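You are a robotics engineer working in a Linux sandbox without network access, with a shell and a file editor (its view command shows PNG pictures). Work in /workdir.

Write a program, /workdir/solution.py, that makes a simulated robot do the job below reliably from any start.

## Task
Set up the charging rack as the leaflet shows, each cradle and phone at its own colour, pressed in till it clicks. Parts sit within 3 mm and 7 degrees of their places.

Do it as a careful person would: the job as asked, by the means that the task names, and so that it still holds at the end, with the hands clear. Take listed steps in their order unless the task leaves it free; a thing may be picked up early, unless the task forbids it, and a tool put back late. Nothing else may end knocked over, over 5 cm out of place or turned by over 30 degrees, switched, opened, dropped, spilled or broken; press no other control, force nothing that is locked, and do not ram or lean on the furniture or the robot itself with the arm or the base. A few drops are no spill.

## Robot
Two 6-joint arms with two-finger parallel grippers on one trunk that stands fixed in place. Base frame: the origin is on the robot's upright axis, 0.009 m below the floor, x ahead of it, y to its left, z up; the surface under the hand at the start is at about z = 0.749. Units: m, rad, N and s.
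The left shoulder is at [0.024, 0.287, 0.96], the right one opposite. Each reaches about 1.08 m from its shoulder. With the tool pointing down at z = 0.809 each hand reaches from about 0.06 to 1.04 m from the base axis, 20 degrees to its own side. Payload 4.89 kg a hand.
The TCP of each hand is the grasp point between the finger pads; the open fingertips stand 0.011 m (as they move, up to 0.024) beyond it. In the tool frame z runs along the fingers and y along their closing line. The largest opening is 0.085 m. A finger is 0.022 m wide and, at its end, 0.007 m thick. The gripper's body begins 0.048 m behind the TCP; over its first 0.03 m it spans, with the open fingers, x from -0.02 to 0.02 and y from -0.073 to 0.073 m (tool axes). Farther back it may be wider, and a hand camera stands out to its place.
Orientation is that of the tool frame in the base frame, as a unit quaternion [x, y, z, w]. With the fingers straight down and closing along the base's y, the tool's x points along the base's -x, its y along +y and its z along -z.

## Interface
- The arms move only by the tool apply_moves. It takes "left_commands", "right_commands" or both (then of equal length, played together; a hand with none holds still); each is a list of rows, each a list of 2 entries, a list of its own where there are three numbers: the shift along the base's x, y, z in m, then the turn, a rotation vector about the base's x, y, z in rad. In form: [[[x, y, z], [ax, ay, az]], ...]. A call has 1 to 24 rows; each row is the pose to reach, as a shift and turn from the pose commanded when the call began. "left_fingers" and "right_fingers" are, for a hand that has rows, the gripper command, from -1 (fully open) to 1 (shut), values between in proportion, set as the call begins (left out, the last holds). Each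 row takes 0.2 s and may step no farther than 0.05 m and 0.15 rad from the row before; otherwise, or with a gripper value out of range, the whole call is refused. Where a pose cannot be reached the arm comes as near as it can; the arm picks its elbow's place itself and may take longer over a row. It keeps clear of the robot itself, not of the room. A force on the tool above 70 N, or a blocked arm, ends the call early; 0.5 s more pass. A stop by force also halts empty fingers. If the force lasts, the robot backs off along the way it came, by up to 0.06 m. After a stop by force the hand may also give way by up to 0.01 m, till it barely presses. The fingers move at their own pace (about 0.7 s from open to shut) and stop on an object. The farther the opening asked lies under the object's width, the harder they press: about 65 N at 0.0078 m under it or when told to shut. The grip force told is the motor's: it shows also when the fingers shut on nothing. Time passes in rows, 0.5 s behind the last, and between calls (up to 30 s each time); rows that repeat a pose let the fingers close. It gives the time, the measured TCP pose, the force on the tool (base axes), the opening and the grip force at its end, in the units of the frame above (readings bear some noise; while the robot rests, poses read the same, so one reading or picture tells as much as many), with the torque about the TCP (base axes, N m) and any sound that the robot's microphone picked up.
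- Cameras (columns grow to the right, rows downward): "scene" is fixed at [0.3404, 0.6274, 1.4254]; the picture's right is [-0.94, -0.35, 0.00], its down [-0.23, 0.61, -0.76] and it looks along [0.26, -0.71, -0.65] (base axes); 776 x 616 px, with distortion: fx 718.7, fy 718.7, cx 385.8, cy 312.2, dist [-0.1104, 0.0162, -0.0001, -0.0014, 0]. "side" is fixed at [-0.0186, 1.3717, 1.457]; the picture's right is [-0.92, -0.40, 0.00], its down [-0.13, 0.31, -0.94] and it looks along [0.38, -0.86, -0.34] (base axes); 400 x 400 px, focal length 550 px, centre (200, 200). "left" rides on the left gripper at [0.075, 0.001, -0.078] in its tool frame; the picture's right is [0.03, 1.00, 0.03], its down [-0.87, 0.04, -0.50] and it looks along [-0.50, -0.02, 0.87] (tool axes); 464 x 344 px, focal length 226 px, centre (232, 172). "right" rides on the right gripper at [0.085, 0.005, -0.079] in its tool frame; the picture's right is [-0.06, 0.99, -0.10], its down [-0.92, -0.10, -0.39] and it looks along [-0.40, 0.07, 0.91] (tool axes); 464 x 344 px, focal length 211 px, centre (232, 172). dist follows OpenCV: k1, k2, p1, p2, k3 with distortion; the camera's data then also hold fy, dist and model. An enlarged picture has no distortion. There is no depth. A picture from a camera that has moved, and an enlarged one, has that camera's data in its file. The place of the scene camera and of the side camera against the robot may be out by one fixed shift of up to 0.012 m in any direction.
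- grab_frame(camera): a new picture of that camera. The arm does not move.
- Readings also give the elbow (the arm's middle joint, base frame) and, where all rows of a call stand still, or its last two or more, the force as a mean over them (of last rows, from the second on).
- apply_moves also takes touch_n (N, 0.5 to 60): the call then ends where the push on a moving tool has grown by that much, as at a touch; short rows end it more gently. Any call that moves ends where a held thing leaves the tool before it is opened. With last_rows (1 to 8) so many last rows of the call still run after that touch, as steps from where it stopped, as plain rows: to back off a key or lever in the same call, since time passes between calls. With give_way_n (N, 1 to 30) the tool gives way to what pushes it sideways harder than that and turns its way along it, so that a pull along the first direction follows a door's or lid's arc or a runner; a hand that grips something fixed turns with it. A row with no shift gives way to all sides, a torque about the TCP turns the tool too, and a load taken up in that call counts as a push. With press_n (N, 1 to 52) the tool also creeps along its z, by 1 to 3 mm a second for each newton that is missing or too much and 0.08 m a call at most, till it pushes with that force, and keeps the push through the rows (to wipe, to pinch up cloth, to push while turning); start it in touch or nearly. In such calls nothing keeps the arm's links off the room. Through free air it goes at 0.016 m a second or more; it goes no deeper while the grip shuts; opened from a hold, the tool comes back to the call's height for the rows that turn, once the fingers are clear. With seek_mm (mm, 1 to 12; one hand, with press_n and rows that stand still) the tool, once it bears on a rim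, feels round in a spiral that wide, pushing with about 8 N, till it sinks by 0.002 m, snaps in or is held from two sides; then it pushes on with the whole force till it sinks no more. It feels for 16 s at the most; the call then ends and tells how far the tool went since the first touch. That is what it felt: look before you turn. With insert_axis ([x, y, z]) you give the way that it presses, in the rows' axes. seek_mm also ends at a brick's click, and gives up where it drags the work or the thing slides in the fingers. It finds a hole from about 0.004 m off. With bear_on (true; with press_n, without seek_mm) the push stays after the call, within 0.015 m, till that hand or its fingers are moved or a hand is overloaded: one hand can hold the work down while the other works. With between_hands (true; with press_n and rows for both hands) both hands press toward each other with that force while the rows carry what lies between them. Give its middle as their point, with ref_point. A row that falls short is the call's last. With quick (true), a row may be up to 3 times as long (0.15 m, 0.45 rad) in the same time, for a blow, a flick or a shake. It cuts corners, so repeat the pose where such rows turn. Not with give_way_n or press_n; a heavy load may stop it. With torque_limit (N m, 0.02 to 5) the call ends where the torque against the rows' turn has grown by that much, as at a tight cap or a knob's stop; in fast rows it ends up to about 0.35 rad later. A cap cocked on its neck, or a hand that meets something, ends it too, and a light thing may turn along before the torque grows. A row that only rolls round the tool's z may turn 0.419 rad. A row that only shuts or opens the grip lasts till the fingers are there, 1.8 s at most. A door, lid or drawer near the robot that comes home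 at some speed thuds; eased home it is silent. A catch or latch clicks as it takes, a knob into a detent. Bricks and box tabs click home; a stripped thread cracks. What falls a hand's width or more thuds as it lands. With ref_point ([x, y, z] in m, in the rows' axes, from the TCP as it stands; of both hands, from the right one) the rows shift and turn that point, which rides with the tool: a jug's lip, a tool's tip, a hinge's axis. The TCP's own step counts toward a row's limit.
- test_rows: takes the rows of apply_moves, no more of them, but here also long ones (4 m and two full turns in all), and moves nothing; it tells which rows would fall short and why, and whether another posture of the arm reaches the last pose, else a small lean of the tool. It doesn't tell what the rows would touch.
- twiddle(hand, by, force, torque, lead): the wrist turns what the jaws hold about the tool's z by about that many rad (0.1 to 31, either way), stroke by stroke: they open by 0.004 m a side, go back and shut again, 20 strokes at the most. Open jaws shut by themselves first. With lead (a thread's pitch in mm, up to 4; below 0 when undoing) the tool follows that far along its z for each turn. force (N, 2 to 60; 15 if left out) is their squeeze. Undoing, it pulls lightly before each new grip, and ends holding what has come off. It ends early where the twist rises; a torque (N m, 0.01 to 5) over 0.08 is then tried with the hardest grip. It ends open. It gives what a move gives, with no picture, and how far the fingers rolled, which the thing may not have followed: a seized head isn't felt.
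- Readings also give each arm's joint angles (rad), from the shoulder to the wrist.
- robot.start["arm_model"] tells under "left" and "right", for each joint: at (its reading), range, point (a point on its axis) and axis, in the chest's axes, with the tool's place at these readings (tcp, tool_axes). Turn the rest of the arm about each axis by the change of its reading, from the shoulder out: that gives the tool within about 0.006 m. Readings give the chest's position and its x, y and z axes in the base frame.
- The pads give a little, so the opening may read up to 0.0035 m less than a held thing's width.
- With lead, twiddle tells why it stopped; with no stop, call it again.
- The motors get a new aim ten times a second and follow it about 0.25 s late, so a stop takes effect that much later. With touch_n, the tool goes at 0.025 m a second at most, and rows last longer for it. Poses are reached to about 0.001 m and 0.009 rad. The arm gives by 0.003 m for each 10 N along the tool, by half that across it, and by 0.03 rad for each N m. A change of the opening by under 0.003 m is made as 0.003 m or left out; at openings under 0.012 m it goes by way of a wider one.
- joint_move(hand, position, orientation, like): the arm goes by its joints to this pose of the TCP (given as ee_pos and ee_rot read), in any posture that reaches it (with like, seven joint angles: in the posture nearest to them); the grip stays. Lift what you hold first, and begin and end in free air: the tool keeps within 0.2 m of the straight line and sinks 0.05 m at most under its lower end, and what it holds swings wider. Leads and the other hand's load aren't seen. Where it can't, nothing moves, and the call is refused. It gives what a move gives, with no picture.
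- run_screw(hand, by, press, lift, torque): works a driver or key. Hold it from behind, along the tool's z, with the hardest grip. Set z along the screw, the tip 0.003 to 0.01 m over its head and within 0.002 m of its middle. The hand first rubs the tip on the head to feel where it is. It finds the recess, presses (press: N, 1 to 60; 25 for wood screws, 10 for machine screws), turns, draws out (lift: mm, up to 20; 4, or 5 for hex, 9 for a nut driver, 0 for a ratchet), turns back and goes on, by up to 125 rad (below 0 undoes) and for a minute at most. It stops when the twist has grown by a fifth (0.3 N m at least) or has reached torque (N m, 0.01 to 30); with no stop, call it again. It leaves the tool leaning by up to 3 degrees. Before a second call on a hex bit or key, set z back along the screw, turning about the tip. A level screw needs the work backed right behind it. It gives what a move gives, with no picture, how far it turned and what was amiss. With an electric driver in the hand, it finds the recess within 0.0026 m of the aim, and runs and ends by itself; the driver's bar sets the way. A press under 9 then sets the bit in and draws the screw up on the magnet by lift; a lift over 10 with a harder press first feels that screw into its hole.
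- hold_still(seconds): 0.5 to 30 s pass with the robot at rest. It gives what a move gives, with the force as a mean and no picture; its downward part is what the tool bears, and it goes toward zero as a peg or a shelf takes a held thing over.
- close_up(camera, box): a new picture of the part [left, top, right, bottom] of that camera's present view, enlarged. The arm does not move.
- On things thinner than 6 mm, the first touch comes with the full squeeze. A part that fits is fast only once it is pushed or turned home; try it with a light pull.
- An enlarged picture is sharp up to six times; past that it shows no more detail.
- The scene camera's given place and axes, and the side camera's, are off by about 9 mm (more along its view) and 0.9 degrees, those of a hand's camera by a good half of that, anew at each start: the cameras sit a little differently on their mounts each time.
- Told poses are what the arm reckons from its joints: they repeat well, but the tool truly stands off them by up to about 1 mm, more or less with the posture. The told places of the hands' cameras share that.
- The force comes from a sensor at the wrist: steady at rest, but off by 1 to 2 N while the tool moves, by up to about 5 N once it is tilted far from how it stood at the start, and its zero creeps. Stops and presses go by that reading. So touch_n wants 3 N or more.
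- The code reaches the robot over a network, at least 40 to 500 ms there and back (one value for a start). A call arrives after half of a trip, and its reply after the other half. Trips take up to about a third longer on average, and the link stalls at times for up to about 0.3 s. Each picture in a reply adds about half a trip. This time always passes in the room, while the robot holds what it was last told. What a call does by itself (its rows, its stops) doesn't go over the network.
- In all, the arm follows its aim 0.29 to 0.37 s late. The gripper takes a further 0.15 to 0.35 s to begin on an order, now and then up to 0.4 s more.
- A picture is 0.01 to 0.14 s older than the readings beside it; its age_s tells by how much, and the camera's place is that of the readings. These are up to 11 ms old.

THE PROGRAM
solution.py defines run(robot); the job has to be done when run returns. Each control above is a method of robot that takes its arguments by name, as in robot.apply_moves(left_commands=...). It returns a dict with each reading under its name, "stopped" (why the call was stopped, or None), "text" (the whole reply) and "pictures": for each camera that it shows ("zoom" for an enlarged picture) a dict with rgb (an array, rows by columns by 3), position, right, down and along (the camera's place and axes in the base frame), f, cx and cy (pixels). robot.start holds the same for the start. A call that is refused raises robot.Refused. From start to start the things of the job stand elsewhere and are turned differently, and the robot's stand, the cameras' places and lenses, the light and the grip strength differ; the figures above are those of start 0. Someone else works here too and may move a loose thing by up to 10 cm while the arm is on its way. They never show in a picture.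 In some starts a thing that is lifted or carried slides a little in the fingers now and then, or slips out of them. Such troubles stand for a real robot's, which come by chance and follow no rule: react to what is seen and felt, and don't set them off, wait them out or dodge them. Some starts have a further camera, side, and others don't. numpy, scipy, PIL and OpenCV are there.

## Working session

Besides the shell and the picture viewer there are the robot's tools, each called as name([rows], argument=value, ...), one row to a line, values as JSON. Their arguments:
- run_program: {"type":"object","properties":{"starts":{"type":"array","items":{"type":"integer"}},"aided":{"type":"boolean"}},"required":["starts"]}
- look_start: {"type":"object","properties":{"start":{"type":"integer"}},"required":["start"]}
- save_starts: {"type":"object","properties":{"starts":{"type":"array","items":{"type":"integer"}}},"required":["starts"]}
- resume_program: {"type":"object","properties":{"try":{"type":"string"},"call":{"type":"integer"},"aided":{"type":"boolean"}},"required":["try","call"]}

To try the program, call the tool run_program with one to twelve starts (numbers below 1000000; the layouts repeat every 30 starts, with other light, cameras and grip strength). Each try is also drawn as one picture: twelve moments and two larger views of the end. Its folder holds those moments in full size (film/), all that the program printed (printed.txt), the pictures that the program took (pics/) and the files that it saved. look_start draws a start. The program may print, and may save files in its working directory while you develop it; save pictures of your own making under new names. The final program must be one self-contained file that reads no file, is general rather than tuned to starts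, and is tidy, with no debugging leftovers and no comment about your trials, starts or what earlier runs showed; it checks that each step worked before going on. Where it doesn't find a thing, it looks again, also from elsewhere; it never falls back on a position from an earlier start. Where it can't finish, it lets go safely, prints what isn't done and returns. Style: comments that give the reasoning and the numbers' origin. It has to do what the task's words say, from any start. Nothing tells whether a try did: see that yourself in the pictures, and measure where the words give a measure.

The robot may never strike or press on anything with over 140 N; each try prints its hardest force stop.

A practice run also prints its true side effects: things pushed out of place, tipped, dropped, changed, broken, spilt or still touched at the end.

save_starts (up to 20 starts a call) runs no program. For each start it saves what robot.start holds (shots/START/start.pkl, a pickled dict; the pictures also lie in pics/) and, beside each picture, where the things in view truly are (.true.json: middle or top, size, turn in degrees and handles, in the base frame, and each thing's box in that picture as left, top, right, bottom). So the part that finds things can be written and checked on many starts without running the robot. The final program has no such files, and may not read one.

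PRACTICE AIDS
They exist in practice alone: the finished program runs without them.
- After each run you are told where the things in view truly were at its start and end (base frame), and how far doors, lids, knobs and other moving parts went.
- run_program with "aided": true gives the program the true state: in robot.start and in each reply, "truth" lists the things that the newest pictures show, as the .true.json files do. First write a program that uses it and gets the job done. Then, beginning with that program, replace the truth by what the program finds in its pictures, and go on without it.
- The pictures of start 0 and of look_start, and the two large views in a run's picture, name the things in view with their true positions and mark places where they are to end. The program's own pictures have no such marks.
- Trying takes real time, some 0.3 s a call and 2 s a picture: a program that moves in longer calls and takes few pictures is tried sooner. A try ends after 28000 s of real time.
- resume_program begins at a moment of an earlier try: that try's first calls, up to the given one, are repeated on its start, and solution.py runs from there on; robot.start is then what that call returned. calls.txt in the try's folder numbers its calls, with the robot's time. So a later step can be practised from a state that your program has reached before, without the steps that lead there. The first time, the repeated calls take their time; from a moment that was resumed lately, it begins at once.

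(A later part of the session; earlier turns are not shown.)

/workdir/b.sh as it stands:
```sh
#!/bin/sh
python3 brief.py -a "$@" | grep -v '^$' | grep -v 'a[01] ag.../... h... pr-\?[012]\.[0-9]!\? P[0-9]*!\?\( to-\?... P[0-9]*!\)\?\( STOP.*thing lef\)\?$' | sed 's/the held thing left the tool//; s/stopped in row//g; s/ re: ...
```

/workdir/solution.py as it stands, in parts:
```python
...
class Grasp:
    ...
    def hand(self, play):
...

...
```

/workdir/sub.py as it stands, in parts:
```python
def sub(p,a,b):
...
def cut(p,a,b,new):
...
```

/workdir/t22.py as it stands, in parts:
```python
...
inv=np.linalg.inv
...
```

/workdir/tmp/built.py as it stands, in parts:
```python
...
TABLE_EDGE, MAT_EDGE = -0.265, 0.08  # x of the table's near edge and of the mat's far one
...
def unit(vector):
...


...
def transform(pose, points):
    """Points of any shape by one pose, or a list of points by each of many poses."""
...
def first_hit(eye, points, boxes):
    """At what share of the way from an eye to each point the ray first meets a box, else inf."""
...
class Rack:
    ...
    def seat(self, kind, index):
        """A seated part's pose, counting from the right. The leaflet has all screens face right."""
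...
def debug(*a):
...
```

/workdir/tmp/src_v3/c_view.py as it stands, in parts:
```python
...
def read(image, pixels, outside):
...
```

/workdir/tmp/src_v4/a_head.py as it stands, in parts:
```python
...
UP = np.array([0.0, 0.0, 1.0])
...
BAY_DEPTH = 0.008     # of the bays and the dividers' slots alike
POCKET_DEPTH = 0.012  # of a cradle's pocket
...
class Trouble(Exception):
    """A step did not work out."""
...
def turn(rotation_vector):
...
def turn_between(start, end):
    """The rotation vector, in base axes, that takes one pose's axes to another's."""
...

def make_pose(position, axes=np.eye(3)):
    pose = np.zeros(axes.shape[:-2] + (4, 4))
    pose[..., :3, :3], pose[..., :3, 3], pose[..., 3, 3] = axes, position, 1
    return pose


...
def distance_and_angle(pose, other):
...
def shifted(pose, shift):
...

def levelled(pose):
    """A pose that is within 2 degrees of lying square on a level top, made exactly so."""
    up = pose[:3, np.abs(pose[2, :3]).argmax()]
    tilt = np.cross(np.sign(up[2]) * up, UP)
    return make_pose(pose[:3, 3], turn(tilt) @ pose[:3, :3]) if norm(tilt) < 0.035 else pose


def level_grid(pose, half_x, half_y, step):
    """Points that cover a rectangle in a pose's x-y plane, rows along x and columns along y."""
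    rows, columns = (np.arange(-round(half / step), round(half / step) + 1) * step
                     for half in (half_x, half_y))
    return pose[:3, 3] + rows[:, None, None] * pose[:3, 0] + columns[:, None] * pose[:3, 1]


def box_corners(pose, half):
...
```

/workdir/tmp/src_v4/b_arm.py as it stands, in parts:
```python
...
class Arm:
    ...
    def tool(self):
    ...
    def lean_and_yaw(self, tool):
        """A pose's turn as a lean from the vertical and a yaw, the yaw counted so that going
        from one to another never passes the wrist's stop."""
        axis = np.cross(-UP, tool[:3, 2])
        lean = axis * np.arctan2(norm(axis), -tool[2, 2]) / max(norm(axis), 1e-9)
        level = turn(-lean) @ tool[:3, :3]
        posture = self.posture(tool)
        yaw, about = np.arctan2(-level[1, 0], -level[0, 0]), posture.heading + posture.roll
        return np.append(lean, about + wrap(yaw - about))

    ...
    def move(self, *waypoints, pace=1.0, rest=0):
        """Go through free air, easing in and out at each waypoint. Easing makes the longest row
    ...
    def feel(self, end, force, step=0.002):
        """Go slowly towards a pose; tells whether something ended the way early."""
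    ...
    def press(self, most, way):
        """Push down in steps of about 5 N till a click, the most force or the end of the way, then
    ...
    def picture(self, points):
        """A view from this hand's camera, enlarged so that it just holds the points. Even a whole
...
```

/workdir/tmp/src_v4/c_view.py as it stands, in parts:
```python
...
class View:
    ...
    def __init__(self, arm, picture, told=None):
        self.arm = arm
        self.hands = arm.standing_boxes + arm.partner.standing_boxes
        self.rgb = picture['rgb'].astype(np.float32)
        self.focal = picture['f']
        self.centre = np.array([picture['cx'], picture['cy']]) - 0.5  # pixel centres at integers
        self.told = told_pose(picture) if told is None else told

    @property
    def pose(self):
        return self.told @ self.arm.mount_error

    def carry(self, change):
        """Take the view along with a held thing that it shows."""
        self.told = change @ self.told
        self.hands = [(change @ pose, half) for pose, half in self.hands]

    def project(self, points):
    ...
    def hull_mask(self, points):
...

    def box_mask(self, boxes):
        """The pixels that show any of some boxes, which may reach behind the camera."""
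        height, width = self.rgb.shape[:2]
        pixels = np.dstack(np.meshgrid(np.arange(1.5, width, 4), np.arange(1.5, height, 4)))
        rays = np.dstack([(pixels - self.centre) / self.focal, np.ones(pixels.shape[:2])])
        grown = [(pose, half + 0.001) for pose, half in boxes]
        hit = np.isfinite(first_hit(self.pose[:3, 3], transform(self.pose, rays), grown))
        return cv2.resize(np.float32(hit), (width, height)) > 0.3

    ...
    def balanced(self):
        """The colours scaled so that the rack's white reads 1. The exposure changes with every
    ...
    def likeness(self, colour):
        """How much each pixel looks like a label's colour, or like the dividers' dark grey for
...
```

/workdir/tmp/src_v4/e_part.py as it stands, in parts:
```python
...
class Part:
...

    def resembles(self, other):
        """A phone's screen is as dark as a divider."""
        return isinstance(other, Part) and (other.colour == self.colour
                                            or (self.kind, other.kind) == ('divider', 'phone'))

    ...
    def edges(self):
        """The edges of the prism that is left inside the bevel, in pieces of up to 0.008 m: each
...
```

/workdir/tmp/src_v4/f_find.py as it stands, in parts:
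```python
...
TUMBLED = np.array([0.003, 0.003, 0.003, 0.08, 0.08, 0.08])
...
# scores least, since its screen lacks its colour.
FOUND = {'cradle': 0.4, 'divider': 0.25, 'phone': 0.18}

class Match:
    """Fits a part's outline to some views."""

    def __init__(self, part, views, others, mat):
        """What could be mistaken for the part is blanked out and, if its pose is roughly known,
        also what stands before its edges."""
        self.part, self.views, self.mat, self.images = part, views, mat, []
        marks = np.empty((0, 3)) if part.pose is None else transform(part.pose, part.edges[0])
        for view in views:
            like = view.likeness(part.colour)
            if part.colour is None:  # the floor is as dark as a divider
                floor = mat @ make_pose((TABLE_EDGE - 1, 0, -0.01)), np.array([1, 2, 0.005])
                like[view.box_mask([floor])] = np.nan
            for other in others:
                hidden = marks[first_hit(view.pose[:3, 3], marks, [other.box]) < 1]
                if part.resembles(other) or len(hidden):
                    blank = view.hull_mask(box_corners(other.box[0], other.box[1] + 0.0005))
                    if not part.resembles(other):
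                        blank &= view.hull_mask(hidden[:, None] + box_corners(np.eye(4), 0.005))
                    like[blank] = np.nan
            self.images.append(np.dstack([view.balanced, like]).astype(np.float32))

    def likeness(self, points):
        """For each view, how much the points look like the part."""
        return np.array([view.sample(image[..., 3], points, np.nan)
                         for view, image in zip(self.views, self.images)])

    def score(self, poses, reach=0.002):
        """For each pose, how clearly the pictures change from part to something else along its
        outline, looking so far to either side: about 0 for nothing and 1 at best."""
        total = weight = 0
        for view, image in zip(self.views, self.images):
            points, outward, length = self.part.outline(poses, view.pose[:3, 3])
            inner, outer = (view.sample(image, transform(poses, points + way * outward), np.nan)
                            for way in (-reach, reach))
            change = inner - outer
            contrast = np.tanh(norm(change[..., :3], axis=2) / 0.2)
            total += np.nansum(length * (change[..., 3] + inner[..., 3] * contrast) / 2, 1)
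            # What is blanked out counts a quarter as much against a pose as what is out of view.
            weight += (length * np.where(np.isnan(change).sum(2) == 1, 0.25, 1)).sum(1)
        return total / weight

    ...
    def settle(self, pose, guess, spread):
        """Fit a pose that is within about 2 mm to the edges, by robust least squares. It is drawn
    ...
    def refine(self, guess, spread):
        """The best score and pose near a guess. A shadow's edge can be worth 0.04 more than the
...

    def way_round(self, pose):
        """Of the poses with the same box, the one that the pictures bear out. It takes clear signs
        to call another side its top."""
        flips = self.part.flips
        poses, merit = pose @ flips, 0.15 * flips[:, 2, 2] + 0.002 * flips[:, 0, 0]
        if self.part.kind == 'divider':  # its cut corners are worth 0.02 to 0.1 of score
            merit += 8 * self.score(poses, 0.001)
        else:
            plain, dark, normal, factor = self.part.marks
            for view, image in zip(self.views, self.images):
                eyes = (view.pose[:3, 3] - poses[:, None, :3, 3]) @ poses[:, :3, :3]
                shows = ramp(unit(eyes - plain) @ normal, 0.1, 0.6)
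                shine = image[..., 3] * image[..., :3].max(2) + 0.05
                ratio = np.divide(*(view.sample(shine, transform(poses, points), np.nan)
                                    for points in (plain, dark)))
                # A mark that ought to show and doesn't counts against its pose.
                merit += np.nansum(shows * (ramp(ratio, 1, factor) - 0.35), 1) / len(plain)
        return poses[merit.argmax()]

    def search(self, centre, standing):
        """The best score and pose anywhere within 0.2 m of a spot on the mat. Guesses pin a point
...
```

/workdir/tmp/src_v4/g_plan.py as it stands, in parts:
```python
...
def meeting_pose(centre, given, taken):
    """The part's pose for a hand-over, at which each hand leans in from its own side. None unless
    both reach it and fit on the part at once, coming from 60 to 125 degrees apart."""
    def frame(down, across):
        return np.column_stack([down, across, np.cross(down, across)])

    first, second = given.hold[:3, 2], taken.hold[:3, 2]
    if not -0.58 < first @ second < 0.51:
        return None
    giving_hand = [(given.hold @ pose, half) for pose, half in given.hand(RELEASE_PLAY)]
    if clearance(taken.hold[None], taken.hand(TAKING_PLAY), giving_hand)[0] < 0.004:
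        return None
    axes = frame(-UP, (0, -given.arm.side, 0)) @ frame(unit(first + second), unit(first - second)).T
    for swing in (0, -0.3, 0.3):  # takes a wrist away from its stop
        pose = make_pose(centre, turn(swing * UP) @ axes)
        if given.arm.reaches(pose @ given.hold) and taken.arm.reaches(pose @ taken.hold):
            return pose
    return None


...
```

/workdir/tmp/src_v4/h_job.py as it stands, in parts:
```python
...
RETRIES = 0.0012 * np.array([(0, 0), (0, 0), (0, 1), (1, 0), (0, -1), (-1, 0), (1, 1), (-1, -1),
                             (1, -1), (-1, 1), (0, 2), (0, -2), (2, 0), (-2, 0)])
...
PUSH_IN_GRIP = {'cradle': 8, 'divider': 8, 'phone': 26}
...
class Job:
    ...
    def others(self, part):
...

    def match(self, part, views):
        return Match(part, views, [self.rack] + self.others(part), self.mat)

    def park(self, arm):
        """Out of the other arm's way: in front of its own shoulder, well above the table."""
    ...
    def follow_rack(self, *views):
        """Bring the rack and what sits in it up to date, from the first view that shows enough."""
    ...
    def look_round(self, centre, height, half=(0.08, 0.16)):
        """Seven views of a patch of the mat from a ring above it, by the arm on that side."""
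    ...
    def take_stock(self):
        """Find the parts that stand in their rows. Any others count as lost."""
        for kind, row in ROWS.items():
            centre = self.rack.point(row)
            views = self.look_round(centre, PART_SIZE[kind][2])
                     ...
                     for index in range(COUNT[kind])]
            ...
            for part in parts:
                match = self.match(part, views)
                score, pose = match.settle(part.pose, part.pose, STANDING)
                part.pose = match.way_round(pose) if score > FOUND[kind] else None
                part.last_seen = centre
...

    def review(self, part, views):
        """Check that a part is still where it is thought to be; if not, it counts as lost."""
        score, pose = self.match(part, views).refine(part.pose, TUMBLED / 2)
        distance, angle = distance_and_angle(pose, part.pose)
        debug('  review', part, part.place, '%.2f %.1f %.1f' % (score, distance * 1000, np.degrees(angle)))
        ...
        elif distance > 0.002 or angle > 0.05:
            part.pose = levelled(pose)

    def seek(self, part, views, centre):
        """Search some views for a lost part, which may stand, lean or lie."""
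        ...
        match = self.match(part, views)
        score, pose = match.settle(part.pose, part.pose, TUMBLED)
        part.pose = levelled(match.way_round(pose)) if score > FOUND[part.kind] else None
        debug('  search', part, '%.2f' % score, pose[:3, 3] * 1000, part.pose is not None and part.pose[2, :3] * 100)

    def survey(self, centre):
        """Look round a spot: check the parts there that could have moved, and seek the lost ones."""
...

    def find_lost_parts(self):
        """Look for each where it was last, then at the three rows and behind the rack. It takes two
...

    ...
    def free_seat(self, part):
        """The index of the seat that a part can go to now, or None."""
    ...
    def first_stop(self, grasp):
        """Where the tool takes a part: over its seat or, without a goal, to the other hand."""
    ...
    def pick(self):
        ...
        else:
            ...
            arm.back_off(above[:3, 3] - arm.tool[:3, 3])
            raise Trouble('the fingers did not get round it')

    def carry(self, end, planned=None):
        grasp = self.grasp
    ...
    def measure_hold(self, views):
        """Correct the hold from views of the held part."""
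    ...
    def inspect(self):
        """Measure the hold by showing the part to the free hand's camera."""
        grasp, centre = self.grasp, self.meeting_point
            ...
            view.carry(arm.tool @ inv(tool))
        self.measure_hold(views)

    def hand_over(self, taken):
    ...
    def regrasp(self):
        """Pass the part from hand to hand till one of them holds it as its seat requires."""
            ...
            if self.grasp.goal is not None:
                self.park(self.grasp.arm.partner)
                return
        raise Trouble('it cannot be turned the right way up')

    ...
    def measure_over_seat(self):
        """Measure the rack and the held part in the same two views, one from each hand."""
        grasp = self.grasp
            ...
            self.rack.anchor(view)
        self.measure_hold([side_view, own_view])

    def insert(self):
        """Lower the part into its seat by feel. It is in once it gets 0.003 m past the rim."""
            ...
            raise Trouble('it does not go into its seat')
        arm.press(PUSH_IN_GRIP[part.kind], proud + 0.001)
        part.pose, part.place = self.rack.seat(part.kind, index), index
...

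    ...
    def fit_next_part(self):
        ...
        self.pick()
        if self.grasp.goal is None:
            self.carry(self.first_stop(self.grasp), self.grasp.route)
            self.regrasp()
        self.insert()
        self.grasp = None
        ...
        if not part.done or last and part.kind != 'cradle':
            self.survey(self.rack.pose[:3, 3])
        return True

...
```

```bash
cd /workdir && export OMP_NUM_THREADS=1 && python3 - <<'E'
from sub import *
cut('a_head.py','def levelled(','def level_grid','')
sub('f_find.py','''    def way_round(self, pose):''','''    def at_rest(self, guess):
        """The best score and pose of a fallen part. Views from afar tell its tilt and height only
        roughly, so it is taken to lie square on the mat unless a leaning pose fits clearly better."""
        score, pose = self.refine(guess, TUMBLED)
        axis = np.abs(pose[2, :3]).argmax()
        upright, up = np.arange(3) == axis, np.sign(pose[2, axis]) * pose[:3, axis]
        square = make_pose((*pose[:2, 3], self.mat[2, 3] + self.part.half[axis]),
                           turn(swing(up, UP)) @ pose[:3, :3])
        spread = np.append(np.where(upright, 0.001, 0.003), np.where(upright, 0.06, 0.001))
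        square_score, square = self.refine(square, spread)
        return (square_score, square) if square_score > score - 0.03 else (score, pose)

    def way_round(self, pose):''')
sub('a_head.py','''def make_pose(''','''def swing(start, end):
    """The rotation vector of the shortest turn from one direction to another."""
    axis = np.cross(start, end)
    return axis * np.arctan2(norm(axis), start @ end) / max(norm(axis), 1e-9)


def make_pose(''')
sub('b_arm.py','''        axis = np.cross(-UP, tool[:3, 2])
        lean = axis * np.arctan2(norm(axis), -tool[2, 2]) / max(norm(axis), 1e-9)
''','''        lean = swing(-UP, tool[:3, 2])
''')
sub('g_plan.py','''    for swing in (0, -0.3, 0.3):  # takes a wrist away from its stop
        pose = make_pose(centre, turn(swing * UP) @ axes)''','''    for yaw in (0, -0.3, 0.3):  # takes a wrist away from its stop
        pose = make_pose(centre, turn(yaw * UP) @ axes)''')
sub('h_job.py','''            part.pose = levelled(pose)
''','''            _, part.pose = match.at_rest(pose)
''')
sub('h_job.py','''        score, pose = self.match(part, views).refine(part.pose, TUMBLED / 2)
''','''        match = self.match(part, views)
        score, pose = match.refine(part.pose, TUMBLED / 2)
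''')
sub('h_job.py','''        score, pose = match.settle(part.pose, part.pose, TUMBLED)
        part.pose = levelled(match.way_round(pose)) if''','''        score, pose = match.at_rest(part.pose)
        part.pose = match.way_round(pose) if''')
cut('h_job.py','    def survey(self, centre):','    def find_lost_parts','''    def survey(self, centre, seated_too=False):
        """Look round a spot: check the loose parts there and seek the lost ones. Phones are sought
        first, since their screens could pass for dividers."""
        centre = np.append(centre[:2], self.mat[2, 3])
        views = self.look_round(centre, 0.08, (0.12, 0.18))
        self.follow_rack(*views)
        for part in self.parts:
            near = part.pose is not None and norm(part.pose[:2, 3] - centre[:2]) < 0.14
            if near and (part.place is None or seated_too and not part.latched):
                self.review(part, views)
        for part in reversed(self.parts):
            if part.pose is None:
                self.seek(part, views, centre)

''')
sub('h_job.py','self.survey(self.rack.pose[:3, 3])','self.survey(self.rack.pose[:3, 3], seated_too=True)')
sub('h_job.py','''            raise Trouble('the fingers did not get round it')
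''','''            raise Trouble('the fingers did not get round it')
        grasp.hold = inv(part.pose) @ shifted(tool, (arm.tool[:3, 3] - tool[:3, 3]) @ out * out)
''')
sub('h_job.py','''        """Measure the hold by showing the part to the free hand's camera."""''','''        """Measure the hold by showing the part to the free hand's camera. The holding hand's own
        camera adds the side that faces its palm."""''')
sub('h_job.py','''        self.measure_hold(views)
''','''        self.measure_hold(views + [arm.picture(box_corners(grasp.held_pose, grasp.part.half + 0.02))])
''')
sub('h_job.py','''                self.park(self.grasp.arm.partner)
                return
''','''                return
''')
cut('h_job.py','    def insert(self):','        arm.press(PUSH_IN_GRIP','''    def bring_over_seat(self):
        """Carry the part over its seat and measure it there. If it is not held as the seat requires,
        which may show only then, it goes from hand to hand first."""
        for _ in range(6):
            grasp = self.grasp
            self.park(grasp.arm.partner)
            self.carry(self.first_stop(grasp), grasp.route)
            if grasp.goal is None:
                self.regrasp()
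                continue
            self.measure_over_seat()
            if distance_and_angle(grasp.held_pose, grasp.goal)[1] < 0.35:
                return
            grasp.goal = grasp.route = None
        raise Trouble('it is not clear which way round it is')

    def lower_into_seat(self, index, offset):
        """Lower the part by feel. Gives how far it still stands proud if it got 0.003 m past the
        seat's rim; else it is lifted again."""
        grasp = self.grasp
        arm, part = grasp.arm, grasp.part
        depth = part.scale * (POCKET_DEPTH if part.kind == 'phone' else BAY_DEPTH)
        seats = self.rack.seat(part.kind, index) @ make_pose((*offset, 0)) @ part.flips
        seated = seats[norm(turn_between(grasp.goal, seats), axis=1).argmin()] @ grasp.hold
        arm.sounds.clear()
        # The second, short move takes out what the first one fell short by.
        arm.move(shifted(seated, (depth + 0.008) * UP))
        arm.move(shifted(seated, (depth + 0.003) * UP))
        arm.feel(shifted(seated, -0.003 * UP), 7)
        proud = arm.tool[2, 3] - seated[2, 3]
        debug('  proud %.1f' % (proud * 1000), arm.sounds)
        if arm.clicked or grasp.holding and proud < depth - 0.003:
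            return proud
        arm.move(shifted(arm.tool, 0.02 * UP))
        return None

    def insert(self):
        """Put the held part in its seat, let it go, and see to it that it clicks."""
        part = self.grasp.part
        index = self.free_seat(part)
        for offset in RETRIES:
            self.bring_over_seat()
            proud = self.lower_into_seat(index, offset)
            if proud is not None:
                break
        else:
            raise Trouble('it does not go into its seat')
        grasp, arm = self.grasp, self.grasp.arm
''')
sub('h_job.py','''        if self.grasp.goal is None:
            self.carry(self.first_stop(self.grasp), self.grasp.route)
            self.regrasp()
        self.insert()''','''        self.insert()''')
E
sed -n '/^def carry_route/,/^def passing/p' src/g_plan.py
```

```text
def carry_route(grasp, end, obstacles):
    """Waypoints that lift a part and bring the tool to a pose, as low as leaves 0.02 m of room
    (the part may slide down in the fingers). Where the arm is too short to go over things, the
    part leaves its row, or enters the rack, sideways. Failing all, the roomiest route, or None."""
    arm, load, start = grasp.arm, grasp.load, grasp.part.pose @ grasp.hold
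    sideways = [0.08 * turn(angle * UP)[:, 0] for angle in np.arange(8) * np.pi / 4]
    lifted = shifted(start, 0.035 * UP)
    from_front = -0.09 * np.sign(end[0, 0]) * unit(end[:3, 0] * (1, 1, 0))
    heights = end[2, 3] + 0.015 * np.arange(-15, 15)
    best_room, best_route = 0.006, None
    for exit_way, entry_way in itertools.product([None] + sideways, (None, from_front)):
        leave = [] if exit_way is None else [lifted, shifted(lifted, exit_way)]
        enter = [end] if entry_way is None else [shifted(end, entry_way), end]
        for height in heights[heights >= min(lifted[2, 3], end[2, 3])]:
            level = [shifted(p, (height - p[2, 3]) * UP) for p in (([start] + leave)[-1], enter[0])]
            route = leave + level + enter
            route = [p for p, before in zip(route, [start] + route) if norm(p - before) > 1e-6]
            if not arm.reaches(np.array(route), 0.003).all():
                break
            legs = [arm.between(*ends, np.linspace(0, 1, 30))
                    for ends in (leave or level, level, (enter[0], end))]
            exit_room, room, entry_room = (clearance(leg, load, obstacles).min() for leg in legs)
            # A straight slide past neighbours needs only a quarter of the room; so does the wrist.
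            room = min(room, 4 * min(exit_room, entry_room, arm.wrist_room(legs[1], obstacles).min()))
            if room > 0.02:
                return route
            if room > best_room:
                best_room, best_route = room, route
    return best_route


def passing_grasps(part, arm):
```

```bash
cd /workdir && export OMP_NUM_THREADS=1 && python3 - <<'E'
from sub import *
cut('h_job.py','''        part = self.grasp.part
        index = self.free_seat(part)
''','        arm.press(PUSH_IN_GRIP','''        self.bring_over_seat()
        grasp = self.grasp
        arm, part, index = grasp.arm, grasp.part, grasp.seat
        for offset in RETRIES:
            proud = self.lower_into_seat(offset)
            if proud is not None or not self.measure_over_seat():
                break
        if proud is None:
            raise Trouble('it does not go into its seat')
''')
sub('h_job.py','''        self.bring_over_seat()
        grasp = self.grasp
        arm, part, index = grasp.arm, grasp.part, grasp.seat
''','''        index = self.free_seat(self.grasp.part)
        self.bring_over_seat()
        grasp = self.grasp
        arm, part = grasp.arm, grasp.part
''')
sub('h_job.py','self.lower_into_seat(offset)','self.lower_into_seat(index, offset)')
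sub('h_job.py','''                self.regrasp()
                continue
            self.measure_over_seat()
            if distance_and_angle(grasp.held_pose, grasp.goal)[1] < 0.35:
                return
            grasp.goal = grasp.route = None
''','''                self.regrasp()
            elif self.measure_over_seat():
                return
            else:
                grasp.goal = grasp.route = None
''')
sub('h_job.py','''        """Measure the rack and the held part in the same two views, one from each hand."""''','''        """Measure the rack and the held part in the same two views, one from each hand. Tells
        whether the part is the right way round."""''')
sub('h_job.py','''        self.measure_hold([side_view, own_view])
''','''        self.measure_hold([side_view, own_view])
        return distance_and_angle(grasp.held_pose, grasp.goal)[1] < 0.35
''')
E
cat > mkd.sh <<'E'
#!/bin/sh
./mk.sh "$@" && sed -i "s/^                print('Trouble with the/                ('Trouble with the/" solution.py
E
chmod +x mkd.sh; ./mk.sh && python3 lint.py; python3 calls.py runs/019_start65 915 935 | cut -c1-170 | head -20; python3 mkresume.py 019_start65:930 019_start65:2090; ./mkd.sh dev_run.py dev_state.py
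```

```text
unused [] [] set()
435 916.6 r 2 [ 1.9  3.2 -0.1] {'right_fingers': np.float64(0.66)} -> [ 770.2 -140.2 1010.5] F [-1.4  1.1 -0.1] w14.8 thud 
436 917.9 r 3 [0 0 0] {'right_fingers': 0.66} -> [ 770.1 -140.1 1010.5] F [-1.6  1.  -0.5] w14.8  
437 919.6 r 3 [0 0 0] {'right_fingers': 1.0} -> [ 770.2 -140.2 1010.5] F [-1.5  0.7 -0.5] w0.0  
438 923.5 r 16 [-195.1  -94.9   19.2]  -> [ 574.3 -234.7 1029.9] F [-0.2  0.8 -0.5] w0.0  
439 927.4 r 16 [-195.1  -94.9   19.2]  -> [ 379.6 -329.9 1049.1] F [-0.5  0.9  0.3] w0.0  
440 929.7 r 3 [0 0 0] {'right_fingers': -1.0} -> [ 379.6 -329.9 1049.1] F [-0.6  0.6  0.2] w85.0  
441 934.6 r 21 [380.8 400.9 -22.2]  -> [ 760.    71.  1027.2] F [-1.  -0.6 -0.3] w85.0  
019_start65 call 440 929.7
019_start65 call 991 2089.5
```

resume_program(try="019_start65", call=440, aided=true)

```text
start 65: the program ran to its end; ended at 2574 s after 941 calls; force stops 0; side effects: none; picture: runs/020_start65/film.png
truly, at the start (base frame, m): grey divider middle [0.675, 0.285, 0.774], turned -36.0 degrees; grey divider middle [0.717, 0.288, 0.774], turned -176.0 degrees; grey divider middle [0.76, 0.291, 0.774], turned -134.0 degrees; grey divider middle [0.803, 0.295, 0.774], turned 41.0 degrees; grey divider middle [0.846, 0.298, 0.774], turned -176.0 degrees; grey divider middle [0.889, 0.301, 0.774], turned -37.0 degrees; red cradle middle [0.713, -0.059, 0.758], turned -83.0 degrees; red phone middle [0.698, -0.155, 0.808], turned -173.0 degrees; orange cradle middle [0.694, 0.186, 0.758], turned 75.0 degrees; orange phone middle [0.866, -0.131, 0.808], turned -126.0 degrees; yellow cradle middle [0.72, 0.139, 0.758], turned 90.0 degrees; yellow phone middle [0.823, -0.136, 0.808], turned 58.0 degrees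; green cradle middle [0.734, 0.068, 0.758], turned 77.0 degrees; green phone middle [0.917, -0.127, 0.808], turned -176.0 degrees; pink cradle middle [0.716, 0.007, 0.758], turned -84.0 degrees; pink phone middle [0.763, -0.145, 0.808], turned 74.0 degrees
truly, at the end (base frame, m): grey divider middle [0.868, 0.107, 0.786], turned -86.0 degrees; grey divider middle [0.864, 0.151, 0.786], turned -86.0 degrees; grey divider middle [0.866, -0.069, 0.754], turned 95.0 degrees; grey divider middle [0.874, 0.02, 0.786], turned 94.0 degrees; grey divider middle [0.861, 0.196, 0.786], turned -86.0 degrees; grey divider middle [0.871, 0.062, 0.786], turned -86.0 degrees; red cradle middle [0.862, 0.174, 0.769], turned 95.0 degrees; red phone middle [0.862, 0.174, 0.831], turned -85.0 degrees; orange cradle middle [0.865, 0.129, 0.769], turned 95.0 degrees; orange phone middle [0.888, -0.088, 0.773], turned 94.0 degrees; yellow cradle middle [0.869, 0.084, 0.769], turned 94.0 degrees; yellow phone middle [0.869, 0.084, 0.831], turned -86.0 degrees; green cradle middle [0.873, 0.04, 0.769], turned 95.0 degrees; green phone middle [0.873, 0.04, 0.831], turned -85.0 degrees; pink cradle middle [0.876, -0.005, 0.769], turned -85.0 degrees; pink phone middle [0.876, -0.005, 0.831], turned -86.0 degrees
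Not done: the phone for bay 4 from the right
VERDICT 16 [('grey divider', np.float64(53.9), 1, 78), ('grey divider', np.float64(2.5), 0, 7), ('orange phone', np.float64(225.9), 180, 93)]
```

resume_program(try="019_start65", call=991, aided=true)

```text
start 65: the program ran to its end; ended at 2299 s after 104 calls; force stops 0; side effects: none; picture: runs/021_start65/film.png
truly, at the start (base frame, m): grey divider middle [0.675, 0.285, 0.774], turned -36.0 degrees; grey divider middle [0.717, 0.288, 0.774], turned -176.0 degrees; grey divider middle [0.76, 0.291, 0.774], turned -134.0 degrees; grey divider middle [0.803, 0.295, 0.774], turned 41.0 degrees; grey divider middle [0.846, 0.298, 0.774], turned -176.0 degrees; grey divider middle [0.889, 0.301, 0.774], turned -37.0 degrees; red cradle middle [0.713, -0.059, 0.758], turned -83.0 degrees; red phone middle [0.698, -0.155, 0.808], turned -173.0 degrees; orange cradle middle [0.694, 0.186, 0.758], turned 75.0 degrees; orange phone middle [0.866, -0.131, 0.808], turned -126.0 degrees; yellow cradle middle [0.72, 0.139, 0.758], turned 90.0 degrees; yellow phone middle [0.823, -0.136, 0.808], turned 58.0 degrees; green cradle middle [0.734, 0.068, 0.758], turned 77.0 degrees; green phone middle [0.917, -0.127, 0.808], turned -176.0 degrees; pink cradle middle [0.716, 0.007, 0.758], turned -84.0 degrees; pink phone middle [0.763, -0.145, 0.808], turned 74.0 degrees
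truly, at the end (base frame, m): grey divider middle [0.867, 0.107, 0.786], turned -86.0 degrees; grey divider middle [0.864, 0.151, 0.786], turned -85.0 degrees; grey divider middle [0.878, -0.027, 0.786], turned -85.0 degrees; grey divider middle [0.874, 0.017, 0.786], turned 94.0 degrees; grey divider middle [0.86, 0.196, 0.786], turned -85.0 degrees; grey divider middle [0.871, 0.062, 0.786], turned -86.0 degrees; red cradle middle [0.862, 0.174, 0.769], turned 95.0 degrees; red phone middle [0.862, 0.174, 0.831], turned -86.0 degrees; orange cradle middle [0.865, 0.129, 0.769], turned 95.0 degrees; orange phone middle [0.865, 0.129, 0.831], turned -86.0 degrees; yellow cradle middle [0.869, 0.084, 0.769], turned 95.0 degrees; yellow phone middle [0.869, 0.084, 0.831], turned -86.0 degrees; green cradle middle [0.872, 0.04, 0.769], turned 95.0 degrees; green phone middle [0.872, 0.04, 0.831], turned -85.0 degrees; pink cradle middle [0.876, -0.005, 0.769], turned -85.0 degrees; pink phone middle [0.712, 0.142, 0.751], turned -176.0 degrees
Not done: the phone for bay 1 from the right
VERDICT 16 [('pink phone', np.float64(234.3), -90, 90)]
```

```bash
cd /workdir && sed -i "s/| cut -c1/| sed 's\/ re:d\\\\.[12][0-9]\/\/g; s\/(right hand)\/\/g; s\/(left hand)\/\/g; s\/: the held thing le[ft th]*\/\/g' | cut -c1/" b.sh && W=230 ./b.sh runs/020_start65 runs/021_start65
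```

```text
== runs/020_start65
 se:p.45
 998 p3 r c4.5 a0 ag.03/.08 T: it has been moved UNTRACKED re:p.03 se:p.17 se:p.75 UNTRACKED se:p.11 se:p.29
1120 p4 r c1.6 a0 HANDOVER ag.16/.33 T: it has been moved se:p.17 se:p.19
1210 p1 r c6.0 a1 HANDOVER ag.91/.00 sh-4.2 h.27 h.15 pr14.4 h.17 pr15.0 h.16 pr14.8 h.18 pr14.6 h.17 pr14.9 h.18 pr14.4 h.17 pr14.8 h.18 pr14.7 h.17 pr15.3 h.18 pr14.9 h.17 pr14.6 h.18 pr14.7 h.18 pr15.0 h.15 pr14.7 h.16 T: it do
1470 p3 r c4.7 a1 HANDOVER ag.93/.95 sh-5.4 h.38 h.28 pr1.0 P10!
1593 p1 r c-0.1 a0 ag.71/.69 h.55 pr15.0 h.56 pr14.8 h.64 pr15.7 h.56 pr15.3 h.67 pr14.6 h.60 pr14.7 h.67 pr14.3 h.69 pr14.8 h.69 pr15.1 h.61 pr15.3 h.70 pr14.8 h.69 pr14.9 h.70 pr14.4 h.63 pr14.7 h.62 T: it does not go into its s
1778 p1 r c1.2 a0 ag.70/.67 h.64 pr15.1 h.65 pr15.3 h.66 pr15.0 h.49 pr14.8 h.61 pr15.2 h.67 pr15.1 h.68 pr14.3 h.68 pr14.8 h.68 pr14.8 h.63 pr15.0 h.69 pr14.0 h.62 pr14.8 h.65 pr15.0 h.63 pr14.9 h.68 T: it does not go into its se
1963 p1 l c2.6 a0 ag.69/.73 h.16 pr14.2 h.16 pr15.4 h.16 pr14.8 h.16 pr15.1 h.17 pr14.9 h.16 pr14.5 h.13 pr15.9 h.15 pr14.8 h.18 pr14.8 h.16 pr14.7 h.18 pr14.7 h.15 pr14.8 h.16 pr14.4 h.16 pr14.6 h.16 T: it does not go into its se
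2208 p2 l c8.2 a0 ag.90/.90 h.43 pr5.9 P28 to0.0 P9!
2296 p4 r c2.9 a1 HANDOVER ag.00/.04 T: it has been moved se:p.13 se:p.18
2378 p4 r c2.4 a1 HANDOVER ag.28/.33 sh-5.1 T: NOGRIP se:p.07 se:p.15 UNTRACKED se:p.01 UNTRACKED se:p.10 se:p.00 real 1948
== runs/021_start65
 se:d.03 se:d.42
2129 d l c2.3 a0 ag.72/.72 h.60 FLIPPED h.60 h.65 pr6.9 h.59 pr0.8 P10 real 187
```

```bash
cd /workdir && export OMP_NUM_THREADS=1 && cp -r src tmp/src_v5 && python3 - <<'E'
from sub import *
cut('f_find.py','    def __init__(self, part, views','    def likeness(self, points)','''    def __init__(self, part, views, rack, others, mat, screen_up=False):
        """Each view gets a fourth channel: how much it looks like the part. What could be mistaken
        for it is blanked out and, if its pose is roughly known, what stands before its edges. A
        phone's screen counts only where it is expected, as it looks the same on all of them."""
        self.part, self.views, self.mat = part, views, mat
        self.images, self.shines = [], []
        floor = mat @ make_pose((TABLE_EDGE - 1, 0, -0.01)), np.array([1, 2, 0.005])
        dark_things = [other.box for other in others if other.kind != 'cradle']
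        twins = [other.box for other in others if other.colour == part.colour]
        for view in views:
            like = view.likeness(part.colour)
            if part.colour is None:
                like[view.boxes_mask(dark_things) | view.box_mask([floor])] = np.nan
            else:
                like[view.boxes_mask(twins)] = np.nan
            if part.pose is not None:
                like[self.hidden(view, [rack.box] + [other.box for other in others])] = np.nan
            self.shines.append(np.float32(like * view.balanced.max(2) + 0.05))
            if screen_up or part.shows_screen(view.pose[:3, 3]):
                dark = view.likeness(None)
                dark[(dark > 0.3) & (view.boxes_mask(dark_things) | view.box_mask([floor]))] = np.nan
                like = np.maximum(like, SCREEN * dark)
            self.images.append(np.float32(np.dstack([view.balanced, like])))

    def hidden(self, view, boxes):
        """The pixels where any of some boxes stands before the part's edges."""
        marks, mask = transform(self.part.pose, self.part.edges[0]), view.boxes_mask([])
        for box in boxes:
            behind = marks[first_hit(view.pose[:3, 3], marks, [box]) < 1]
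            if len(behind):
                mask |= view.boxes_mask([box]) & view.hull_mask(behind[:, None] + box_corners(np.eye(4), 0.005))
        return mask

''')
sub('f_find.py','''            for view, image in zip(self.views, self.images):
                eyes''','''            for view, shine in zip(self.views, self.shines):
                eyes''')
sub('f_find.py','''                shine = image[..., 3] * image[..., :3].max(2) + 0.05
''','')
sub('f_find.py','FOUND = {','SCREEN, FACING = 0.8, 0.15\nFOUND = {')
cut('e_part.py','    def resembles(','''    @property
    def flips''','''    def shows_screen(self, eye):
        return (self.kind == 'phone' and self.pose is not None
                and unit(transform(inv(self.pose), eye))[0] > FACING)

''')
sub('c_view.py','''    def box_mask(self, boxes):
        """The pixels that show any of some boxes, which may reach behind the camera."""''','''    def boxes_mask(self, boxes):
        """The pixels that show any of some boxes in front of the camera."""
        mask = np.zeros(self.rgb.shape[:2], bool)
        for pose, half in boxes:
            mask |= self.hull_mask(box_corners(pose, half + 0.0005))
        return mask

    def box_mask(self, boxes):
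        """The same, more coarsely, for boxes that may reach behind the camera."""''')
sub('h_job.py','''    def match(self, part, views):
        return Match(part, views, [self.rack] + self.others(part), self.mat)''','''    def match(self, part, views, screen_up=False):
        return Match(part, views, self.rack, self.others(part), self.mat, screen_up)''')
cut('h_job.py','''        match = self.match(part, views)
        _, part.pose = max(''',"        debug('  search'",'''        guesses = [self.match(part, views).search(centre, standing)[1] for standing in (True, False)]
        if part.kind == 'phone':
            guesses.append(self.match(part, views, screen_up=True).search(centre, standing=False)[1])
        fits = []
        for guess in guesses:
            part.pose = guess
            part.pose = self.match(part, views).way_round(guess)
            fits.append(self.match(part, views).at_rest(part.pose))
        score, pose = max(fits, key=lambda fit: fit[0])
        part.pose = pose
        part.pose = self.match(part, views).way_round(pose) if score > FOUND[part.kind] else None
''')
import re
for f in ('c_view.py','f_find.py'):
    s=open('src/'+f).read(); s=s.replace('box_mask','traced_mask').replace('boxes_mask','box_mask'); open('src/'+f,'w').write(s)
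E
cat t22.py | head -40
```

```text
# held-fit variants against truth: error of (part - seat) in seat axes
from lab import *
np.set_printoptions(precision=2,suppress=True,linewidth=250)
inv=np.linalg.inv
def align(r,w):
    f=r.measure(w)
    if f: w.carry(S.make_pose(np.mean([r.labels[b]-x[0] for b,x in f.items()],0)))
def job(d):
    L,arms,views,rack=loadlog(d); out=[]
    for i,v in enumerate(views):
        if v.tag=='look_round/survey' and sum(p is not None for p in v.extra['places'])>=12: break
        if v.tag!='watch/insert': continue
        o=views[i+1]; e=v.extra
        parts=[S.Part(k,c,rack.scale,p) for k,c,p in e['parts']]; p=parts[e['part']]; arm=arms[e['arm']]; arm.reading=v.reading
        g=S.Grasp(p,arm,e['hold']); guess=arm.tool@inv(g.hold)
        def near(T,x):
            c=[t for t in T or [] if t['name'].split()[1]==p.kind and np.linalg.norm(t['centre']-x)<0.02]
            return np.array(c[0]['centre']) if c else None
        now=near(v.truth+o.truth,guess[:3,3]); nxt=[w for w in views[i+2:] if w.extra['places'][e['part']] is not None]
        if now is None or not nxt: continue
        idx=nxt[0].extra['places'][e['part']]; r=S.Rack(np.eye(4),0.048*rack.scale); r.pose=e['rack'].copy()
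        later=[x for x in (near(w.truth,r.seat(p.kind,idx)[:3,3]) for w in nxt[:4]) if x is not None]
        if not later: continue
        true=(now-later[0])@r.seat(p.kind,idx)[:3,:3]; res=[]; keep=[(w.told.copy(),w.hands) for w in (v,o)]
        for var in VARS:
            for w,k in zip((v,o),keep): w.told,w.hands=k
            r.pose=e['rack'].copy(); any(r.track(w) for w in (o,v)); S.VIEW_OFF=0.0004
            if var>=1: align(r,v); align(r,o)
            if var==2: S.VIEW_OFF=0.0002
            p.pose=guess; m=S.Match(p,[v,o],[r]+[q for q in parts if q is not p and q.pose is not None]); sp=g.spread
            if var==3: sp=np.maximum(sp,[0.0006]*3+[0]*3)
            sc,pose=m.refine(guess,sp); res.append((inv(r.seat(p.kind,idx))@pose)[:3,3]-true)
        out.append((d[-2:],v.reading['t'],p.kind,g.axis,np.array(res)*1000))
    return out
VARS=(0,1,2,3)
if __name__=='__main__':
    cv2.setNumThreads(1)
    from multiprocessing import Pool
    with Pool(2) as P: R=sum(P.map(job,sorted(glob.glob(sys.argv[1]))),[])
    pickle.dump(R,open('tmp/t22.pkl','wb'))
```

```bash
cd /workdir && ls && wc -l src/*.py && diff -r tmp/src_v5 src | head -400
```

```text
b.sh
brief.py
calls.py
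dev_aided.py
dev_collect.py
dev_common.py
dev_drop.py
dev_flat.py
dev_press.py
dev_run.py
dev_state.py
lab.py
lint.py
mk.sh
mkd.sh
mkresume.py
montage.py
pics
runs
shots
solution.py
src
start0
sub.py
t1.py
t10.py
t11.py
t12.py
t13.py
t14.py
t15.py
t16.py
t17.py
t18.py
t2.py
t20.py
t21.py
t22.py
t23.py
t24.py
t25.py
t26.py
t27.py
t28.py
t29.py
t3.py
t30.py
t31.py
t32.py
t33.py
t34.py
t35.py
t36.py
t37.py
t38.py
t39.py
t4.py
t5.py
t6.py
t7.py
t8.py
t9.py
t_cal.py
t_find.py
t_meas.py
t_plan.py
t_show.py
tmp
util.py
  163 src/a_head.py
  245 src/b_arm.py
   88 src/c_view.py
  142 src/d_rack.py
  104 src/e_part.py
  177 src/f_find.py
  224 src/g_plan.py
  628 src/h_job.py
 1771 total
diff -r tmp/src_v5/c_view.py src/c_view.py
47c47,54
<         """The pixels that show any of some boxes, which may reach behind the camera."""
---
>         """The pixels that show any of some boxes in front of the camera."""
>         mask = np.zeros(self.rgb.shape[:2], bool)
>         for pose, half in boxes:
>             mask |= self.hull_mask(box_corners(pose, half + 0.0005))
>         return mask
> 
>     def traced_mask(self, boxes):
>         """The same, more coarsely, for boxes that may reach behind the camera."""
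57c64
<         return self.box_mask(self.hands)
---
>         return self.traced_mask(self.hands)
diff -r tmp/src_v5/e_part.py src/e_part.py
37,40c37,39
<     def resembles(self, other):
<         """A phone's screen is as dark as a divider."""
<         return isinstance(other, Part) and (other.colour == self.colour
<                                             or (self.kind, other.kind) == ('divider', 'phone'))
---
>     def shows_screen(self, eye):
>         return (self.kind == 'phone' and self.pose is not None
>                 and unit(transform(inv(self.pose), eye))[0] > FACING)
diff -r tmp/src_v5/f_find.py src/f_find.py
5a6
> SCREEN, FACING = 0.8, 0.15
12,16c13,21
<     def __init__(self, part, views, others, mat):
<         """What could be mistaken for the part is blanked out and, if its pose is roughly known,
<         also what stands before its edges."""
<         self.part, self.views, self.mat, self.images = part, views, mat, []
<         marks = np.empty((0, 3)) if part.pose is None else transform(part.pose, part.edges[0])
---
>     def __init__(self, part, views, rack, others, mat, screen_up=False):
>         """Each view gets a fourth channel: how much it looks like the part. What could be mistaken
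>         for it is blanked out and, if its pose is roughly known, what stands before its edges. A
>         phone's screen counts only where it is expected, as it looks the same on all of them."""
>         self.part, self.views, self.mat = part, views, mat
>         self.images, self.shines = [], []
>         floor = mat @ make_pose((TABLE_EDGE - 1, 0, -0.01)), np.array([1, 2, 0.005])
>         dark_things = [other.box for other in others if other.kind != 'cradle']
>         twins = [other.box for other in others if other.colour == part.colour]
19,29c24,44
<             if part.colour is None:  # the floor is as dark as a divider
<                 floor = mat @ make_pose((TABLE_EDGE - 1, 0, -0.01)), np.array([1, 2, 0.005])
<                 like[view.box_mask([floor])] = np.nan
<             for other in others:
<                 hidden = marks[first_hit(view.pose[:3, 3], marks, [other.box]) < 1]
<                 if part.resembles(other) or len(hidden):
<                     blank = view.hull_mask(box_corners(other.box[0], other.box[1] + 0.0005))
<                     if not part.resembles(other):
<                         blank &= view.hull_mask(hidden[:, None] + box_corners(np.eye(4), 0.005))
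<                     like[blank] = np.nan
<             self.images.append(np.dstack([view.balanced, like]).astype(np.float32))
---
>             if part.colour is None:
>                 like[view.box_mask(dark_things) | view.traced_mask([floor])] = np.nan
>             else:
>                 like[view.box_mask(twins)] = np.nan
>             if part.pose is not None:
>                 like[self.hidden(view, [rack.box] + [other.box for other in others])] = np.nan
>             self.shines.append(np.float32(like * view.balanced.max(2) + 0.05))
>             if screen_up or part.shows_screen(view.pose[:3, 3]):
>                 dark = view.likeness(None)
>                 dark[(dark > 0.3) & (view.box_mask(dark_things) | view.traced_mask([floor]))] = np.nan
>                 like = np.maximum(like, SCREEN * dark)
>             self.images.append(np.float32(np.dstack([view.balanced, like])))
> 
>     def hidden(self, view, boxes):
>         """The pixels where any of some boxes stands before the part's edges."""
>         marks, mask = transform(self.part.pose, self.part.edges[0]), view.box_mask([])
>         for box in boxes:
>             behind = marks[first_hit(view.pose[:3, 3], marks, [box]) < 1]
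>             if len(behind):
>                 mask |= view.box_mask([box]) & view.hull_mask(behind[:, None] + box_corners(np.eye(4), 0.005))
>         return mask
129c144
<             for view, image in zip(self.views, self.images):
---
>             for view, shine in zip(self.views, self.shines):
132d146
<                 shine = image[..., 3] * image[..., :3].max(2) + 0.05
diff -r tmp/src_v5/h_job.py src/h_job.py
61,62c61,62
<     def match(self, part, views):
<         return Match(part, views, [self.rack] + self.others(part), self.mat)
---
>     def match(self, part, views, screen_up=False):
>         return Match(part, views, self.rack, self.others(part), self.mat, screen_up)
198,203c198,208
<         match = self.match(part, views)
<         _, part.pose = max((match.search(centre, standing) for standing in (True, False)),
<                            key=lambda found: found[0])
<         match = self.match(part, views)
<         score, pose = match.at_rest(part.pose)
<         part.pose = match.way_round(pose) if score > FOUND[part.kind] else None
---
>         guesses = [self.match(part, views).search(centre, standing)[1] for standing in (True, False)]
>         if part.kind == 'phone':
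>             guesses.append(self.match(part, views, screen_up=True).search(centre, standing=False)[1])
>         fits = []
>         for guess in guesses:
>             part.pose = guess
>             part.pose = self.match(part, views).way_round(guess)
>             fits.append(self.match(part, views).at_rest(part.pose))
>         score, pose = max(fits, key=lambda fit: fit[0])
>         part.pose = pose
>         part.pose = self.match(part, views).way_round(pose) if score > FOUND[part.kind] else None
```

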